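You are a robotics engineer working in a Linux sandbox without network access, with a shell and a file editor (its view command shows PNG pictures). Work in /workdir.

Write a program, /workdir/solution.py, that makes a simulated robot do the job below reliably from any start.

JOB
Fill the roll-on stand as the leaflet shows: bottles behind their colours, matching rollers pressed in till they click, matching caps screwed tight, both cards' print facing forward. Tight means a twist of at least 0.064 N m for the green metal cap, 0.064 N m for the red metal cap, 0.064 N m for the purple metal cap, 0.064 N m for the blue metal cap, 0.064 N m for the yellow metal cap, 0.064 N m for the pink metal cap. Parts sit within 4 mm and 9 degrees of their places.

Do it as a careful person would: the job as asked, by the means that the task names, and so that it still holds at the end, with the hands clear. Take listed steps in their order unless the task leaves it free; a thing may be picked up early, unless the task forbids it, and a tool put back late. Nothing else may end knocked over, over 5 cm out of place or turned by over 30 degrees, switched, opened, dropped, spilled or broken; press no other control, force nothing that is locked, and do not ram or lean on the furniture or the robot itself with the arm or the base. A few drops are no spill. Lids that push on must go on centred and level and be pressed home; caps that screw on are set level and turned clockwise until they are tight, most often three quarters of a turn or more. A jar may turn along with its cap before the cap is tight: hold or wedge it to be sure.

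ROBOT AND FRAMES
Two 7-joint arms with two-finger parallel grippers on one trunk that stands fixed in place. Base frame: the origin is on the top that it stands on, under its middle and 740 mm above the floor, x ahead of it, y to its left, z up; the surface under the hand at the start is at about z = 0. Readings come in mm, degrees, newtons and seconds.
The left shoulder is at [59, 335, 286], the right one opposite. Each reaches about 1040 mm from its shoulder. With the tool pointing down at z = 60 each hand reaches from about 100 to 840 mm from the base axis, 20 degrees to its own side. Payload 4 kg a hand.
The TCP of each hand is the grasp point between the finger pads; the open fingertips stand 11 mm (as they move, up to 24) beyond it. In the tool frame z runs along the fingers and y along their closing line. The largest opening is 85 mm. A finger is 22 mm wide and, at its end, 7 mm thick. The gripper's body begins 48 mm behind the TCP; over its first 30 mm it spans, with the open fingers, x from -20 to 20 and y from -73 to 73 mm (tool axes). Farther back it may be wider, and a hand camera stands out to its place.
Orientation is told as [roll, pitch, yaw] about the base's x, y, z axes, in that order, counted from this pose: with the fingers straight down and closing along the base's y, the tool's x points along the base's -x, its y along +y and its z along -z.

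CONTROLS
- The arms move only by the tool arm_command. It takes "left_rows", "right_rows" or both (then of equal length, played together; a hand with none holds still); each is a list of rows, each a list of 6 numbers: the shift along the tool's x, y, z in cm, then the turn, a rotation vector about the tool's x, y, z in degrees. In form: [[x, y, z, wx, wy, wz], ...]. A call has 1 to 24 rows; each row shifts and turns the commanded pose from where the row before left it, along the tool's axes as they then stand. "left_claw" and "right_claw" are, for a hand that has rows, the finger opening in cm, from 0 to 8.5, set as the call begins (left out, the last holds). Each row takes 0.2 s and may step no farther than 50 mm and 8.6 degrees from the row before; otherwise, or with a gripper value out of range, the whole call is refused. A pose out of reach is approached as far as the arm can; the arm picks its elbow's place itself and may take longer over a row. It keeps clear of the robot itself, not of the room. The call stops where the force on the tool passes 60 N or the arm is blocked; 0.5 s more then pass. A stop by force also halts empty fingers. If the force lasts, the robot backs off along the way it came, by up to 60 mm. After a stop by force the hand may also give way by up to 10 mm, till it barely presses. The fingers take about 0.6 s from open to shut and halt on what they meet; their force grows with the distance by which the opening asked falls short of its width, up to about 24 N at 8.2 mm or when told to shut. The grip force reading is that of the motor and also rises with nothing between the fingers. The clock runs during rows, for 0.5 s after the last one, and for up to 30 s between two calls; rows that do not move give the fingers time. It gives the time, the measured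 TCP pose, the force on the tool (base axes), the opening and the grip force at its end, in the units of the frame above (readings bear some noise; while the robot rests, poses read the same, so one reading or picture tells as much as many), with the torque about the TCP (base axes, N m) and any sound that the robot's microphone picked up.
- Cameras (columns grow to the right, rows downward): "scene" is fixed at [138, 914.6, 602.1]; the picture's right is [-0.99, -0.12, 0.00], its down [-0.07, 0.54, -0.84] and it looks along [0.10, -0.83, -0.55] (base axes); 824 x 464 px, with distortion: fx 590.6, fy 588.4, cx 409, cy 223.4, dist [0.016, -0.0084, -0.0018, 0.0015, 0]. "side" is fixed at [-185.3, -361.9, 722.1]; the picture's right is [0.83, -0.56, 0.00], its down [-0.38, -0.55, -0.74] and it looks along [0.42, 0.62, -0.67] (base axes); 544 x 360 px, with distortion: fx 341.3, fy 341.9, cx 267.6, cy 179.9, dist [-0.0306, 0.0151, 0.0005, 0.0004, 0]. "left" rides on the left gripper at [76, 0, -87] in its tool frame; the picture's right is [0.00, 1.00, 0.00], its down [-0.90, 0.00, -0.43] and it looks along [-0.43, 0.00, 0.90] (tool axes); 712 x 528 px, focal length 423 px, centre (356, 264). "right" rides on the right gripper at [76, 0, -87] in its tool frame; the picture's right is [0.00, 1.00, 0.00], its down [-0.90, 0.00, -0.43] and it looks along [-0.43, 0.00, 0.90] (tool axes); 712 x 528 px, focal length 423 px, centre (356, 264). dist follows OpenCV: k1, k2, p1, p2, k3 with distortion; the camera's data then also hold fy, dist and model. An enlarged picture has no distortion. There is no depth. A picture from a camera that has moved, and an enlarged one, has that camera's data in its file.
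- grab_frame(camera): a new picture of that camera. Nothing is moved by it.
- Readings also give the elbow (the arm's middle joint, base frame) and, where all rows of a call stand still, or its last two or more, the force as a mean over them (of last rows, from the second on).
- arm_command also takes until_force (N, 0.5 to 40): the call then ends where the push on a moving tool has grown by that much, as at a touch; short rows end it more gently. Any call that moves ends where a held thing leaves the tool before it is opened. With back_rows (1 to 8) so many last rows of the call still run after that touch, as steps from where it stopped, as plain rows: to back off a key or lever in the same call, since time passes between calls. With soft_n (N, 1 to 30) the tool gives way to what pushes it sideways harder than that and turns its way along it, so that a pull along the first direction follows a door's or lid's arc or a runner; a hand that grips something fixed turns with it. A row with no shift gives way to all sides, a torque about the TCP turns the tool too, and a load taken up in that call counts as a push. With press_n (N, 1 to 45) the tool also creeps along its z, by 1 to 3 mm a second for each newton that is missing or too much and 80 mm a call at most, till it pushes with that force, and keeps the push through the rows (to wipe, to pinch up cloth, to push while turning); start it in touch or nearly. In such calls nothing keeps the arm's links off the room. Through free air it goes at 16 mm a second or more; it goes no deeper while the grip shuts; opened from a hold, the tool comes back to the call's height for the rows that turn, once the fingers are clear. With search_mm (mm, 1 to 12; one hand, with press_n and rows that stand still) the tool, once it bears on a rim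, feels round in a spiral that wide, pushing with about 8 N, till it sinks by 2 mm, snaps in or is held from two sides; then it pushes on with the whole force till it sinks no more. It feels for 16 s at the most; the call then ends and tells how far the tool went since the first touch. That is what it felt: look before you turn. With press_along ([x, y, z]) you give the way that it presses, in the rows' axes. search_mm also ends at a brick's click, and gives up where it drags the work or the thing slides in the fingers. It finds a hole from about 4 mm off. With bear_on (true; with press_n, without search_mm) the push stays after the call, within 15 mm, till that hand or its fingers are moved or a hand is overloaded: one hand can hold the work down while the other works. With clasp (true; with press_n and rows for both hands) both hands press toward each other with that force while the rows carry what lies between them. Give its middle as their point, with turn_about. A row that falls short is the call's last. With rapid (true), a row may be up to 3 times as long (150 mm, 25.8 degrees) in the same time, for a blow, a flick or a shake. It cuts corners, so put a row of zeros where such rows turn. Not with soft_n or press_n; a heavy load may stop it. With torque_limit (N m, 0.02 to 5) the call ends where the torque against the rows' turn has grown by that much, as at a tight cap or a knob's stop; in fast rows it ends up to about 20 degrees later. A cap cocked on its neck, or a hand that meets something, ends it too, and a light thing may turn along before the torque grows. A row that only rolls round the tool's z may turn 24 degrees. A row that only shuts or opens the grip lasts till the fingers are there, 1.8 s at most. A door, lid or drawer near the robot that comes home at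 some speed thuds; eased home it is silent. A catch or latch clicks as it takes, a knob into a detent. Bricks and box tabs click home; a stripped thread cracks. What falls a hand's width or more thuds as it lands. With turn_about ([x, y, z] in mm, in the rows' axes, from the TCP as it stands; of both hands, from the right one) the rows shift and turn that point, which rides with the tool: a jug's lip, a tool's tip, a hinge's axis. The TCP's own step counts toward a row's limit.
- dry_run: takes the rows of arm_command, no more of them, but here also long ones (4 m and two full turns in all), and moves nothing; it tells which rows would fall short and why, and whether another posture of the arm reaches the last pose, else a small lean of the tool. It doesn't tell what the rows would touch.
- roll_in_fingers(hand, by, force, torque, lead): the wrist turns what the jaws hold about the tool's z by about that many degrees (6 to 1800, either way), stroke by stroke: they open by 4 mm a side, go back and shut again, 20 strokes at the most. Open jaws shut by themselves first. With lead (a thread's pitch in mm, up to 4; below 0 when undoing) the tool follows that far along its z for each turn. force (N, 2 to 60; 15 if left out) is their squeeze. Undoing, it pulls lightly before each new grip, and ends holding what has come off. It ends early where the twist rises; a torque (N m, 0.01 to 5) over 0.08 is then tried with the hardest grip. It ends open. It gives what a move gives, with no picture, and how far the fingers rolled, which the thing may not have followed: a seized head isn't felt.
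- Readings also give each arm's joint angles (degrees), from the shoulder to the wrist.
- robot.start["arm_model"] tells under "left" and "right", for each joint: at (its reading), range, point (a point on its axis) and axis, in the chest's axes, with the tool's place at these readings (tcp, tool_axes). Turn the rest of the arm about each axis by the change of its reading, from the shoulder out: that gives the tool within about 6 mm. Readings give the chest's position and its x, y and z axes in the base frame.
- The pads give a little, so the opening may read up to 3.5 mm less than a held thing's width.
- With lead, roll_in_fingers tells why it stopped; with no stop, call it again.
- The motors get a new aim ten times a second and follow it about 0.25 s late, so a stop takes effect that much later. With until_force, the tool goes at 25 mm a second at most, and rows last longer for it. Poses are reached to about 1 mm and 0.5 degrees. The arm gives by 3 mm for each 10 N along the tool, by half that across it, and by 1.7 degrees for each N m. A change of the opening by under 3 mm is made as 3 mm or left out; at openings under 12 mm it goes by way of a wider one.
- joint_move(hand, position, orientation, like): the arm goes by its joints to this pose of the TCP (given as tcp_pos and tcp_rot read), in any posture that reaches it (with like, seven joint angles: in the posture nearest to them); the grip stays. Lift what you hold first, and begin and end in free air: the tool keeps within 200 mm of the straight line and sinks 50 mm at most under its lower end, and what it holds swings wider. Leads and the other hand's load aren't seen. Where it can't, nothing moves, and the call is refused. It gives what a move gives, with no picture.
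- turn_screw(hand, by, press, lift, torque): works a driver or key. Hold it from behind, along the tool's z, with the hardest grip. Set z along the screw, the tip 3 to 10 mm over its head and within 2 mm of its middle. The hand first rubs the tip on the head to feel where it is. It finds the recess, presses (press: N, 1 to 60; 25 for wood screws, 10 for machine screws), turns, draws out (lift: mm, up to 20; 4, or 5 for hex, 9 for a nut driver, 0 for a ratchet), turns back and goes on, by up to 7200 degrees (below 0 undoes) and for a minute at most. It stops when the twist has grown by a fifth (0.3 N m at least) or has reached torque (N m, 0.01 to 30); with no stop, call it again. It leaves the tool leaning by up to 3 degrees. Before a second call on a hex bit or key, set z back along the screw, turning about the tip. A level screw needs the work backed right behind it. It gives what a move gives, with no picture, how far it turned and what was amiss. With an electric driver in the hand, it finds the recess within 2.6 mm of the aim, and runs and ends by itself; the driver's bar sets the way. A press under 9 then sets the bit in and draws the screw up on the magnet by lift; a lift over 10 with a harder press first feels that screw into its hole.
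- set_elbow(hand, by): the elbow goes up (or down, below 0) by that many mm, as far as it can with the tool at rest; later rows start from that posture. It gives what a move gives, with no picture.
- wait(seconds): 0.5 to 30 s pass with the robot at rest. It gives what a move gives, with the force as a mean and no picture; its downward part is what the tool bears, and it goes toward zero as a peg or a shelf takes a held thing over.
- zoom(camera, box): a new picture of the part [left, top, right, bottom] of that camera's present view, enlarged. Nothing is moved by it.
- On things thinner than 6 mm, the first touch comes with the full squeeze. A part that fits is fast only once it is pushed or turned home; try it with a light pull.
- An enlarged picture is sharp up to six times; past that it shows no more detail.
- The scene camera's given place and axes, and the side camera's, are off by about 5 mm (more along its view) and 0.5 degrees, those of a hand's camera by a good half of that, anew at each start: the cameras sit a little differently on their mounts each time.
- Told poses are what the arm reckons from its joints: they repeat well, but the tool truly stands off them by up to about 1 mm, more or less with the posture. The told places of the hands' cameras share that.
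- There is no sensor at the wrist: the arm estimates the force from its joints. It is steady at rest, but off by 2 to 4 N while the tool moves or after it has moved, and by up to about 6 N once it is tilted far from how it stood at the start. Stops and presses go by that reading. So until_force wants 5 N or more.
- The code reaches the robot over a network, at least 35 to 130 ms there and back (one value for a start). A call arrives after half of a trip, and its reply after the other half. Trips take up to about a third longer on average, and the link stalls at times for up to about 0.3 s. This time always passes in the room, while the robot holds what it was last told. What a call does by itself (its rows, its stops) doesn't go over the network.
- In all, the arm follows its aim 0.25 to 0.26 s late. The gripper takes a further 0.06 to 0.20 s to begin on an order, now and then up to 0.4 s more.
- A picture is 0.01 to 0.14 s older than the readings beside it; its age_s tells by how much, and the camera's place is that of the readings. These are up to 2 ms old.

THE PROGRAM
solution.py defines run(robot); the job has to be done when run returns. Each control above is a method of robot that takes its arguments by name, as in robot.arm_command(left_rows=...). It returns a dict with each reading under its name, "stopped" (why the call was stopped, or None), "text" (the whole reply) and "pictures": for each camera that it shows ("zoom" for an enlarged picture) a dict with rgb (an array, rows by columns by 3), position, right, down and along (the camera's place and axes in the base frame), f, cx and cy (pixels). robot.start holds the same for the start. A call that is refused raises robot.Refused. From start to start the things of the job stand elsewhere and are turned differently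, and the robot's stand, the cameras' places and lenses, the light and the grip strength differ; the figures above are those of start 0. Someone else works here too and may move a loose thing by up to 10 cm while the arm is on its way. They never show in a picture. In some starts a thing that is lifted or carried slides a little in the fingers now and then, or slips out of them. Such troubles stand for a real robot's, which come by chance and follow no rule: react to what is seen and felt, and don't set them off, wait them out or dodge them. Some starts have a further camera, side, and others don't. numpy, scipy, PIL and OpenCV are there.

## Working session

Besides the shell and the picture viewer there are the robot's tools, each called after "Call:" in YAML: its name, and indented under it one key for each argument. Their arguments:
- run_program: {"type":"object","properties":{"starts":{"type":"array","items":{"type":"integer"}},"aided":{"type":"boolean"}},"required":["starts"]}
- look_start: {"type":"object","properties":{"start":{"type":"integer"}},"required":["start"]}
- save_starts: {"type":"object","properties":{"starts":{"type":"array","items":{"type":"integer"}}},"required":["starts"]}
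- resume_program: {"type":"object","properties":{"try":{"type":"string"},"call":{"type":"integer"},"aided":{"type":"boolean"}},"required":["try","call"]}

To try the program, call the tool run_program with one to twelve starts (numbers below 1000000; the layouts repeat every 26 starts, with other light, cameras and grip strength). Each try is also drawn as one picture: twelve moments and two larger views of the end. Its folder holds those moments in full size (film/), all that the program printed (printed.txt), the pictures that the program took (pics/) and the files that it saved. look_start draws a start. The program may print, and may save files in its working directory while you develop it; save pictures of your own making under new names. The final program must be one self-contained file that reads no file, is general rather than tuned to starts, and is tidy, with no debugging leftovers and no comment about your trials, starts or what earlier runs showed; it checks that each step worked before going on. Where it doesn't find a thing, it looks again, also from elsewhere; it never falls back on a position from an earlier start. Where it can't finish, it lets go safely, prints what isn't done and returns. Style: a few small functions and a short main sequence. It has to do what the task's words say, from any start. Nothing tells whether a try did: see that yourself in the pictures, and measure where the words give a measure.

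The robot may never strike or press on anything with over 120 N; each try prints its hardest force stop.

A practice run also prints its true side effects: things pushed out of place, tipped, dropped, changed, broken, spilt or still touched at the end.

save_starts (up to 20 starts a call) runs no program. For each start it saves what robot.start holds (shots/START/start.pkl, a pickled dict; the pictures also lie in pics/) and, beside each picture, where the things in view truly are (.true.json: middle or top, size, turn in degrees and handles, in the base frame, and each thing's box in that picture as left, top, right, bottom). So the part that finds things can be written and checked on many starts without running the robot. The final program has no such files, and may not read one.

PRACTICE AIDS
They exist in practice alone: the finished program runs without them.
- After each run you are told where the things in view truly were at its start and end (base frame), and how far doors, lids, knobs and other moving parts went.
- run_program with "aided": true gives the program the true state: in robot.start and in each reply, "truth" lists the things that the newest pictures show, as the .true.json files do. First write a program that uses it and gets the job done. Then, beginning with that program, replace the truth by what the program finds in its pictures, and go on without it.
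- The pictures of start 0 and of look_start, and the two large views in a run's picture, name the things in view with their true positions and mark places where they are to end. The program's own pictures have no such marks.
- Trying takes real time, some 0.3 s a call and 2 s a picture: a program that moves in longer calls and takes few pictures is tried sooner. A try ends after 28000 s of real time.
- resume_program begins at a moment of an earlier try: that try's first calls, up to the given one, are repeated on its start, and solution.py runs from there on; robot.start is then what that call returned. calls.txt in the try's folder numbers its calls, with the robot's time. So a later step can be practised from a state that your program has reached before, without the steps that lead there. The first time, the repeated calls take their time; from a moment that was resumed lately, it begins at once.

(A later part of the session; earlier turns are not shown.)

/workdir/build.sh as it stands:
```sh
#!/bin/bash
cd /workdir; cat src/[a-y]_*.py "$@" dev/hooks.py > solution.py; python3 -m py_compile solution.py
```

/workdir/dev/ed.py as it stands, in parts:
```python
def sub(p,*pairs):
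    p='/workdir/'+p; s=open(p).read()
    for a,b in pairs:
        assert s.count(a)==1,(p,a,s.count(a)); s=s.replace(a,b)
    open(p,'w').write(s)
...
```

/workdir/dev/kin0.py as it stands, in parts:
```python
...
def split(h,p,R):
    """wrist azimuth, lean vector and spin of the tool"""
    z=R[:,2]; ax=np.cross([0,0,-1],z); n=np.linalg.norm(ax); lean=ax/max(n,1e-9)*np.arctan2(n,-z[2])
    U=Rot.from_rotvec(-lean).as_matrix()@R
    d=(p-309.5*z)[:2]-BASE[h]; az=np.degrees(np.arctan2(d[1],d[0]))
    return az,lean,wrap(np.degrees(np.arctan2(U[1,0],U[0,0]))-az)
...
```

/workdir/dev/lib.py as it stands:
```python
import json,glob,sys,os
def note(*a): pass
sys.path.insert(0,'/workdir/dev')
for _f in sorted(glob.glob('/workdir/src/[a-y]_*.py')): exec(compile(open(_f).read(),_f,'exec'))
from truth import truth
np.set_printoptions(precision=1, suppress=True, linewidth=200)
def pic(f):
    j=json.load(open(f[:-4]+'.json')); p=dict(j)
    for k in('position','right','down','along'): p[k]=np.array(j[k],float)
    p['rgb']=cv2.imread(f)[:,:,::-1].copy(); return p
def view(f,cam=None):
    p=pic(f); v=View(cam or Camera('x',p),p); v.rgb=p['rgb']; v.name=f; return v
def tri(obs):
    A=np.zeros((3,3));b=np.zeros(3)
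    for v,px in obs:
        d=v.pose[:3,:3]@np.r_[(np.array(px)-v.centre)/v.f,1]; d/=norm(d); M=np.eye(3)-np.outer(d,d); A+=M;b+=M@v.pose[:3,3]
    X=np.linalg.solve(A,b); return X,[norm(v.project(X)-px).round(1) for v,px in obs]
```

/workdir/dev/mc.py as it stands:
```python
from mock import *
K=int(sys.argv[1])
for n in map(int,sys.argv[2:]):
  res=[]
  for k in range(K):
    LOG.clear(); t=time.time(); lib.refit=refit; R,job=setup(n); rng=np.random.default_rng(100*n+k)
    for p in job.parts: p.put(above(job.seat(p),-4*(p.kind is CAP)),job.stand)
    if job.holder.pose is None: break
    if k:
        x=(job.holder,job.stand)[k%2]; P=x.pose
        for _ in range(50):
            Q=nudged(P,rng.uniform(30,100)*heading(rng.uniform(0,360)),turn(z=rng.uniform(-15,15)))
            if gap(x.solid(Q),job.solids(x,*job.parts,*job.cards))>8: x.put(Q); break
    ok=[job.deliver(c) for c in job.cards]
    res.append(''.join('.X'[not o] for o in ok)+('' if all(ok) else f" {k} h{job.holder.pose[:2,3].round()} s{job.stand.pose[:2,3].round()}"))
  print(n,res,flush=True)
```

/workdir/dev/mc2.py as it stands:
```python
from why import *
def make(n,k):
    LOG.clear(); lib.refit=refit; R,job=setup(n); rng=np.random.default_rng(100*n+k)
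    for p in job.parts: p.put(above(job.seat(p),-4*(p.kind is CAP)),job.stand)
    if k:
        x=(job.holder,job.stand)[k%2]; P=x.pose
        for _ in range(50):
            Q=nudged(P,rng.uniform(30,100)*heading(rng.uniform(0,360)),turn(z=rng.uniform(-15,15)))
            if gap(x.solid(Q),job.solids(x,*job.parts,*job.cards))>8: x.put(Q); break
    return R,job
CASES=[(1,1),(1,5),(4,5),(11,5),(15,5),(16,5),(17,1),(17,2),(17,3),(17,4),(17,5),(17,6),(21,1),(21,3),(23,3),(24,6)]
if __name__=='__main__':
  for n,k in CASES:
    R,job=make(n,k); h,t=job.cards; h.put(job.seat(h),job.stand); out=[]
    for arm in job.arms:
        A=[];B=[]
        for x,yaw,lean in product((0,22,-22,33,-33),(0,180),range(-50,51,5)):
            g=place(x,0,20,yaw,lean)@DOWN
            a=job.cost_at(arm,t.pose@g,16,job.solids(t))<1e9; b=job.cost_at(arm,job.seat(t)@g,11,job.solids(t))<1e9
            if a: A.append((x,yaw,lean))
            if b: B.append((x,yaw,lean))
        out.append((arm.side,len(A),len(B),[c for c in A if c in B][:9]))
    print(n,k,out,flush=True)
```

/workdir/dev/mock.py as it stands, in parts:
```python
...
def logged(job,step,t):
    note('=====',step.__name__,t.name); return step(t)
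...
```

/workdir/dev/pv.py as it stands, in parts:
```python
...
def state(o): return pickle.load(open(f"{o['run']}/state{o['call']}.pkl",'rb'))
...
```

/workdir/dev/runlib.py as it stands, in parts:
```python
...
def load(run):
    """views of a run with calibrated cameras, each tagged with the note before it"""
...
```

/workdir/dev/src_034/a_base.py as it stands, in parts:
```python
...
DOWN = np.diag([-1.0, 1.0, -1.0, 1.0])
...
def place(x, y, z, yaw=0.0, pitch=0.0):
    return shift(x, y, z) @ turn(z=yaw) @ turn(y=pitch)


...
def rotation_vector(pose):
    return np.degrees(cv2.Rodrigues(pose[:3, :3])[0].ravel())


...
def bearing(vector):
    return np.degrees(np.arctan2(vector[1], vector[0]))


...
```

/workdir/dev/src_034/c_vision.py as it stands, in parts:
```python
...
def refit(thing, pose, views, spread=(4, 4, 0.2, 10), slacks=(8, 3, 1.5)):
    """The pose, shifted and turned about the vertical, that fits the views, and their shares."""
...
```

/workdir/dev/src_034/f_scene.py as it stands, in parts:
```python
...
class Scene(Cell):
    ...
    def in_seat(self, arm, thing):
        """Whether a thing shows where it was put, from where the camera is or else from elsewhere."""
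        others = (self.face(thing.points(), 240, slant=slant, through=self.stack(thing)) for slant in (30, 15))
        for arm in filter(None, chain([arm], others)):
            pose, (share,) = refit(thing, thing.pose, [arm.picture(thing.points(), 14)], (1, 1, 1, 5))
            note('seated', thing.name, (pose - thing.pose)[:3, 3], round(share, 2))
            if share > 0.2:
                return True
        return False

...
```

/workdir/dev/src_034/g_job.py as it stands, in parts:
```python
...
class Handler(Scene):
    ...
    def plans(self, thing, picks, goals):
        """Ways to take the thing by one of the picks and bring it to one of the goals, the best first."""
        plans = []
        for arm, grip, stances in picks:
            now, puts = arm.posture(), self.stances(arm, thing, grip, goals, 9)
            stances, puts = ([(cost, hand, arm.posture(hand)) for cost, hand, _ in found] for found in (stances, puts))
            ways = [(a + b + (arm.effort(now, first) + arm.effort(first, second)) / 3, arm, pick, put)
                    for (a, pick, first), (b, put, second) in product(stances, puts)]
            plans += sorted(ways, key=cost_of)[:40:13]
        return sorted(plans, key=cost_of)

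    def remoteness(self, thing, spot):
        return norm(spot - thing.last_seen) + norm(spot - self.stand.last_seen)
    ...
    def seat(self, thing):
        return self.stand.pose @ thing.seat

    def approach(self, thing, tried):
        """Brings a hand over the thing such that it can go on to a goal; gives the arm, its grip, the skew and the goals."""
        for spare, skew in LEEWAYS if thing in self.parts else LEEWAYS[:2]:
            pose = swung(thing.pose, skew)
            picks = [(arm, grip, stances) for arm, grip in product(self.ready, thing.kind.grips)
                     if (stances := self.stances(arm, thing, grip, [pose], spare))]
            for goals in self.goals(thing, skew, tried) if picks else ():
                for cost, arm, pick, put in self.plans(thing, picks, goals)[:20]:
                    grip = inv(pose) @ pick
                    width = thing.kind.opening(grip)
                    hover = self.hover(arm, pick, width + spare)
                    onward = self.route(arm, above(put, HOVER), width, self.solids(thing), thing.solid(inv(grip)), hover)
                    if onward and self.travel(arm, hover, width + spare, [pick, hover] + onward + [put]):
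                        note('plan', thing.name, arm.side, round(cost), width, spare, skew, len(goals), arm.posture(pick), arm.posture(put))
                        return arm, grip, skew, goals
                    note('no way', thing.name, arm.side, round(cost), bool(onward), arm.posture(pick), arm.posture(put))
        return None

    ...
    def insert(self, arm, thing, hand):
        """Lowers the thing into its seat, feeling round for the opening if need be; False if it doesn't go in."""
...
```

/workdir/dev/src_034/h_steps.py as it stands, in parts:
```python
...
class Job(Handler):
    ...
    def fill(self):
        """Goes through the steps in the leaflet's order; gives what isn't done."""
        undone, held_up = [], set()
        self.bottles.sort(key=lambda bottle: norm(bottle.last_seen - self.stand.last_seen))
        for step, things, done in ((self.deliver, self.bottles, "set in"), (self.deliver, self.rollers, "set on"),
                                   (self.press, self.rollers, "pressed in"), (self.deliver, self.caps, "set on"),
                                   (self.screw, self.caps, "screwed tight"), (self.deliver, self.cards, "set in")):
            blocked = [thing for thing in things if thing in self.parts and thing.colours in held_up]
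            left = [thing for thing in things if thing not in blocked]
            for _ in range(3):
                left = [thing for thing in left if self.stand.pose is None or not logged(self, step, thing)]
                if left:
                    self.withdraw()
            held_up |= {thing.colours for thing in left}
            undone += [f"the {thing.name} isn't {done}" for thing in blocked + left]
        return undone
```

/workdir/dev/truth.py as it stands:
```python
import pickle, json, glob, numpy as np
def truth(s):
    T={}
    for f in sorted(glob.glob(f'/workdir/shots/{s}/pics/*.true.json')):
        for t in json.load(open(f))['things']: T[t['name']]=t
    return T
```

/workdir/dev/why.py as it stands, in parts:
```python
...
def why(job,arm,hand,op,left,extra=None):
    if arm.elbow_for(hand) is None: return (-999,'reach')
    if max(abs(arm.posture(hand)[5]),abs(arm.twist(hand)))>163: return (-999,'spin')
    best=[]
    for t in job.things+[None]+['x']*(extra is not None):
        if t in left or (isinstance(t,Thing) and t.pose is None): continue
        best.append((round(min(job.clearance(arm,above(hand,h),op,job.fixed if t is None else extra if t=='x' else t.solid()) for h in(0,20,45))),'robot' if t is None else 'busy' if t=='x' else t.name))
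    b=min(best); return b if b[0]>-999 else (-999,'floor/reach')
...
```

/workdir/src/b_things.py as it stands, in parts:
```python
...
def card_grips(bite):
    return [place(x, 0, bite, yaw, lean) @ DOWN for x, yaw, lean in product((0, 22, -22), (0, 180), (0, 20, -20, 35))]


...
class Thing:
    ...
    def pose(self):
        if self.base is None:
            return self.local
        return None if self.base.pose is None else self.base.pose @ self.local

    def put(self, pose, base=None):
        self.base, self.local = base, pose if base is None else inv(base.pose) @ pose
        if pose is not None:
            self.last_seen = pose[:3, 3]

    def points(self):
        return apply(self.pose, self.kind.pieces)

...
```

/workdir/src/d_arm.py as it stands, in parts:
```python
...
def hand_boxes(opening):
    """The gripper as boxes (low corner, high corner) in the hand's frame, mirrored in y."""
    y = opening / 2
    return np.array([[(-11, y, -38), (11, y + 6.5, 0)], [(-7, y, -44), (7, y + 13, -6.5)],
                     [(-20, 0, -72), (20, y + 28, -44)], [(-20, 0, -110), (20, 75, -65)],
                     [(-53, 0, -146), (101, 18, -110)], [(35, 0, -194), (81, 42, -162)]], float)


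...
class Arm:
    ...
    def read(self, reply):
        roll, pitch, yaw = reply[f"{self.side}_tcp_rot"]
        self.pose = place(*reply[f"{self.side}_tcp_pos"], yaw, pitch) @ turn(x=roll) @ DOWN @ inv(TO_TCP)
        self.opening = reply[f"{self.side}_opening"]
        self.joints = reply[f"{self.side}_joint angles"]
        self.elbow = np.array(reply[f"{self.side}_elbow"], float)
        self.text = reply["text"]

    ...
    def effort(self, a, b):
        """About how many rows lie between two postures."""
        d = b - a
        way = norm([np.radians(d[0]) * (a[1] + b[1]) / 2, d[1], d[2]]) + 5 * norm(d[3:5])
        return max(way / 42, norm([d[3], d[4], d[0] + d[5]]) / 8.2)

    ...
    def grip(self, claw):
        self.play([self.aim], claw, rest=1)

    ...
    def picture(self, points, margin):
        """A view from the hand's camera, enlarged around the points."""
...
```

```bash
cd /workdir/dev; cat > w9.py <<'E'
from lib import *
import pickle,re
c=0
for d in sorted(glob.glob('/workdir/runs/0[23]*_start*')):
    S=sorted(glob.glob(d+'/state*.pkl'),key=lambda f:int(re.search(r'state(\d+)',f)[1]))
    if len(S)<20 or not os.path.exists(d+'/found.pkl'): continue
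    c+=1; A=pickle.load(open(d+'/found.pkl','rb'))['poses']; prev=A; out=[]
    for f in S:
        B=pickle.load(open(f,'rb'))['poses']
        for k in ('stand','card holder','wood rack'):
            if prev.get(k) is not None and B.get(k) is not None and norm((B[k]-prev[k])[:3,3])>15: out.append((k,f.split('/')[-1],(B[k]-prev[k])[:2,3].round().tolist(),round(rotation_vector(B[k]@inv(prev[k]))[2])))
        prev={k:(B[k] if B[k] is not None else prev.get(k)) for k in B}
    if out: print(d[14:],out)
print(c)
E
python3 w9.py
```

```text
030_start19 [('stand', 'state1155.pkl', [10.0, 69.0], -30)]
032_start47 [('stand', 'state1267.pkl', [-13.0, 13.0], -20)]
48
```

```bash
cd /workdir; export OMP_NUM_THREADS=1; python3 - <<'E'
import sys; sys.path.insert(0,'dev')
from ed import *
sub('src/b_things.py',('''    return [place(x, 0, bite, yaw, lean) @ DOWN for x, yaw, lean in product((0, 22, -22), (0, 180), (0, 20, -20, 35))]''',
'''    """Grips on the faces of a card, by its upper edge."""
    return [place(x, 0, bite, yaw, lean) @ DOWN
            for x, yaw, lean in product((0, 16, -16, 30, -30), (0, 180), (0, 6, -6, 13, -13, 20, -20, 35))]'''))
sub('src/g_job.py',('''            ways = [(a + b + (arm.effort(now, first) + arm.effort(first, second)) / 3, arm, pick, put)
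''','''            off_centre = 2 * max(abs(grip[0, 3]) - 8, 0)
            ways = [(a + b + off_centre + (arm.effort(now, first) + arm.effort(first, second)) / 3, arm, pick, put)
'''),('''        return sorted(plans, key=cost_of)

''','''        plans.sort(key=cost_of)
        return plans[:12] + plans[12::len(plans) // 16 + 1]

'''),('''"""Ways to take the thing by one of the picks and bring it to one of the goals, the best first."""''','''"""The best ways to take the thing by one of the picks and bring it to one of the goals, then a sample of the rest."""'''),
('self.plans(thing, picks, goals)[:20]:','self.plans(thing, picks, goals):'))
E
./build.sh; cd dev; sed -i 's/rng.uniform(30,100)/rng.uniform(*D)/; s/rng.uniform(-15,15)/rng.uniform(-A,A)/; s/^K=int(sys.argv\[1\])/K=int(sys.argv[1]); D,A=((2,8),6) if os.environ.get("SMALL") else ((30,100),15)/' mc.py; export SMALL=1; (timeout 570 python3 mc.py 5 $(seq 0 2 25) > /tmp/a.txt &  timeout 570 python3 mc.py 5 $(seq 1 2 25) > /tmp/b.txt; wait); cat /tmp/a.txt /tmp/b.txt | sort -n
```

```text
0 ['..', '..', '..', '..', '..']
1 ['..', '..', '..', '..', '..']
2 ['..', '..', '..', '..', '..']
3 ['..', '..', '..', '..', '..']
4 ['..', '..', '..', '..', '..']
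5 ['..', '..', '..', '..', '..']
6 ['..', '..', '..', '..', '..']
7 ['..', '..', '..', '..', '..']
8 ['..', '..', '..', '..', '..']
9 []
10 ['..', '..', '..', '..', '..']
11 ['..', '..', '..', '..', '..']
12 ['..', '..', '..', '..', '..']
13 ['..', '..', '..', '..', '..']
14 ['..', '..', '..', '..', '..']
15 ['..', '..', '..', '..', '..']
16 ['..', '..', '..', '..', '..']
17 ['..', '.X 1 h[ 394. -258.] s[ 248. -338.]', '..', '.X 3 h[ 394. -258.] s[ 244. -338.]', '..']
18 ['..', '..', '..', '..', '..']
19 ['..', '..', '..', '..', '..']
20 ['..', '..', '..', '..', '..']
21 ['..', '..', '..', '..', '..']
22 ['..', '..', '..', '..', '..']
23 ['..', '..', '..', '..', '..']
24 ['..', '..', '..', '..', '..']
25 ['..', '..', '..', '..', '..']
```

```bash
cd /workdir/dev; export OMP_NUM_THREADS=1; cat > w5.py <<'E'
from mc2 import *
R,job=make(17,0); h,t=job.cards; h.put(job.seat(h),job.stand)
print('stand',job.stand.pose[:3,3],bearing(job.stand.pose[:3,0]),'holder',job.holder.pose[:3,3],bearing(job.holder.pose[:3,0]),'seat',job.seat(t)[:3,3],'leaflet',job.leaflet.pose[:3,3],bearing(job.leaflet.pose[:3,0]))
for arm in job.arms:
  for yaw in (0,180):
    for x in (0,30,-30):
      print(arm.side,yaw,x,' '.join('%d:%s/%s'%(lean,*[(lambda w:str(w[0]) if w[0]>-999 else w[1][0])(why(job,arm,P@place(x,0,20,yaw,lean)@DOWN,o,[t])) for P,o in ((t.pose,16),(job.seat(t),11))]) for lean in (-55,-45,-35,-20,-13,-6,0,6,13,20,35,45,55)))
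E
python3 w5.py; grep "plan price\|plan header" ../runs/0*_start{17,43}/log.txt | cut -c1-200
```

```text
stand [ 249.6 -342.5   -0.2] -86.73718058888045 holder [ 394.1 -258.3   -0. ] -89.99682734368132 seat [ 189.7 -345.9   34.8] leaflet [ 457.1 -362.8   -0.6] -88.60776261367528
right 0 0 -55:11/-7 -45:12/r -35:14/r -20:13/r -13:4/r -6:-4/r 0:-6/r 6:-7/r 13:-7/r 20:-7/r 35:-7/s 45:s/s 55:s/s
right 0 30 -55:11/-11 -45:11/r -35:0/r -20:-7/r -13:-7/r -6:-7/r 0:-7/r 6:-7/r 13:-7/r 20:-7/r 35:-7/s 45:s/s 55:s/s
right 0 -30 -55:11/2 -45:13/0 -35:14/r -20:17/r -13:18/r -6:19/r 0:19/r 6:8/r 13:-4/r 20:-7/r 35:-7/r 45:s/s 55:s/s
right 180 0 -55:-7/-7 -45:-7/-7 -35:-7/-6 -20:-7/r -13:-7/r -6:-7/r 0:-6/r 6:-4/r 13:4/r 20:13/r 35:14/r 45:12/r 55:s/s
right 180 30 -55:-7/2 -45:-7/0 -35:-7/-1 -20:-7/r -13:-7/r -6:-7/r 0:-7/r 6:-7/r 13:-7/r 20:-7/r 35:0/r 45:11/r 55:s/s
right 180 -30 -55:-7/-11 -45:-7/-7 -35:-7/r -20:-7/r -13:-4/r -6:8/r 0:19/r 6:19/r 13:18/r 20:17/r 35:14/r 45:13/s 55:11/s
left 0 0 -55:r/r -45:r/r -35:14/r -20:13/s -13:4/s -6:-4/s 0:-6/s 6:-7/r 13:r/r 20:r/r 35:r/r 45:r/r 55:r/r
left 0 30 -55:r/r -45:r/r -35:0/r -20:-7/s -13:-7/s -6:-7/s 0:-7/r 6:r/r 13:r/r 20:r/r 35:r/r 45:r/r 55:r/r
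left 0 -30 -55:r/r -45:r/r -35:14/r -20:17/s -13:18/s -6:19/s 0:19/s 6:8/s 13:-4/r 20:r/r 35:r/r 45:r/r 55:r/r
left 180 0 -55:r/r -45:r/r -35:r/r -20:r/r -13:r/r -6:-7/r 0:-6/3 6:-4/4 13:4/4 20:13/4 35:14/r 45:r/r 55:r/r
left 180 30 -55:r/r -45:r/r -35:r/r -20:r/r -13:r/r -6:r/r 0:-7/r 6:-7/2 13:-7/-2 20:-7/-4 35:0/r 45:r/r 55:r/r
left 180 -30 -55:r/r -45:r/r -35:r/r -20:r/r -13:-4/r -6:8/2 0:19/3 6:19/2 13:18/0 20:17/-1 35:14/r 45:r/r 55:r/r
../runs/030_start17/log.txt:   # plan header card left 14 2 0 [-53.9 590.4 139.4 -20.   -0.  -36. ] [-66.5 609.4 142.  -20.   -0.6 -21.8]
../runs/030_start17/log.txt:   # plan price card left 31 2 0 [-56.7 570.4  52.4 -20.   -0.1 -32.9] [-77.2 576.3  55.  -20.   -0.6 -11.1]
../runs/032_start43/log.txt:   # plan header card right 50 2 14 0 1 [ -7.3 351.3 139.   20.   -0.  -82.8] [-27.3 280.6 141.8  20.    0.2 -62.3]
../runs/032_start43/log.txt:   # plan price card left 65 2 14 0 1 [-56.6 571.   52.  -20.    0.1 -33.7] [-76.7 576.1  54.8 -20.   -0.1 -13. ]
```

```bash
cd /workdir; export OMP_NUM_THREADS=1; python3 - <<'E'
import sys; sys.path.insert(0,'dev')
from ed import *
sub('src/d_arm.py',('(20, 75, -65)','(20, 69 + y / 7, -65)'))
E
./build.sh; cd dev; export SMALL=1; (timeout 570 python3 mc.py 12 17 > /tmp/a.txt &  timeout 570 python3 mc.py 12 24 > /tmp/b.txt; wait); cat /tmp/a.txt /tmp/b.txt | sort -n; (timeout 400 python3 mock.py 6 20 & timeout 400 python3 mock.py 2 24; wait); grep -c CLOSE /tmp/mock{6,20,2,24}.log
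```

```text
17 ['..', '..', '..', '..', '..', '..', '..', '..', '..', '..', '..', '..']
24 ['..', '..', '..', '..', '..', '..', '..', '..', '..', '..', '..', '..']
6 bad [] t 986 worst 5 plans 26 noway 1 dry 0 limit 0 raises 32 cpu 105
2 bad [] t 1021 worst 23 plans 30 noway 4 dry 0 limit 0 raises 27 cpu 132
20 bad [] t 1029 worst 15 plans 28 noway 1 dry 0 limit 0 raises 40 cpu 83
24 bad [] t 887 worst 93 plans 24 noway 0 dry 0 limit 0 raises 24 cpu 60
/tmp/mock6.log:5
/tmp/mock20.log:0
/tmp/mock2.log:0
/tmp/mock24.log:0
```

```bash
cd /workdir; grep -B4 -A1 CLOSE /tmp/mock6.log | cut -c1-200
```

```text
took pink roller [-0. -0.  0.] [0. 0. 0.] 20
set down pink roller True 20 [318.8 222.9   2.7]
plan pink roller right 61 12.4 14 0 1 [ 46.9 581.6   6.9  24.7  24.7  88.1] [ 21.4 309.6  77.9  53.4  13.1 -97.7]
took pink roller [-0. -0. -0.] [0. 0. 0.] 12.4
CLOSE right 5 465 [ 23.  45.   3. 133. -96.  57.  -3.]
CLOSE right 5 465 [ 23.  45.   3. 133. -96.  57.  -3.]
CLOSE right 5 465 [ 23.  45.   3. 133. -96.  57.  -3.]
CLOSE right 5 465 [ 23.  45.   3. 133. -96.  57.  -3.]
CLOSE right 5 465 [ 23.  45.   3. 133. -96.  57.  -3.]
===== press green roller
```

```bash
cd /workdir; cat > final.py <<'E'
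import glob,re,sys
s=''.join(open(f).read() for f in sorted(glob.glob('/workdir/src/[a-y]_*.py')))
s=re.sub(r'^ *note\(.*\n','',s,flags=re.M)
def sub(a,b):
    global s
    assert s.count(a)==1,a
    s=s.replace(a,b)
sub('logged(self, step, thing)','step(thing)')
sub('for cost, arm, pick, put in self.plans','for _, arm, pick, put in self.plans')
sub('''            pose, (share,) = refit(thing, thing.pose, [arm.picture(thing.points(), 14)], (1, 1, 1, 5))''','''            _, (share,) = refit(thing, thing.pose, [arm.picture(thing.points(), 14)], (1, 1, 1, 5))''')
open(sys.argv[1],'w').write(s)
E
python3 final.py /tmp/final.py; python3 -m py_compile /tmp/final.py; python3 -m pyflakes /tmp/final.py; wc /tmp/final.py; awk 'length>130' /tmp/final.py | wc -l; for f in runs/0[23]*/log.txt; do awk -v f=$f '/=====/{s=$3" "$4" "$5} /left the tool|thud/{print f,s}' $f | uniq; done; grep -h "in hand" runs/03[34]*/log.txt | awk -F'[][]' '{split($2,a," "); if (a[3]<-2.5) print $0}' | cut -c1-80
```

```text
 1359  8930 70651 /tmp/final.py
5
runs/030_start13/log.txt deliver yellow roller
runs/030_start17/log.txt deliver green roller
runs/030_start19/log.txt deliver pink roller
runs/031_start10/log.txt deliver green roller
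   # in hand yellow bottle [-0.1 -0.2 -2.8] 0.92 None
   # in hand purple bottle [ -0.    0.1 -11.7] 0.71 None
   # in hand blue roller [ 0.  0. -3.] 0.83 None
   # in hand pink bottle [ 0.2 -0.1 -6.5] 0.62 None
   # in hand blue bottle [ 0.  -0.  -4.3] 0.75 None
   # in hand red bottle [ 0.2  0.2 -4.1] 0.5 None
python3.13: No module named pyflakes
```

```bash
cd /workdir; ./build.sh; cp -r src dev/src_035
```

```text
(no output)
```

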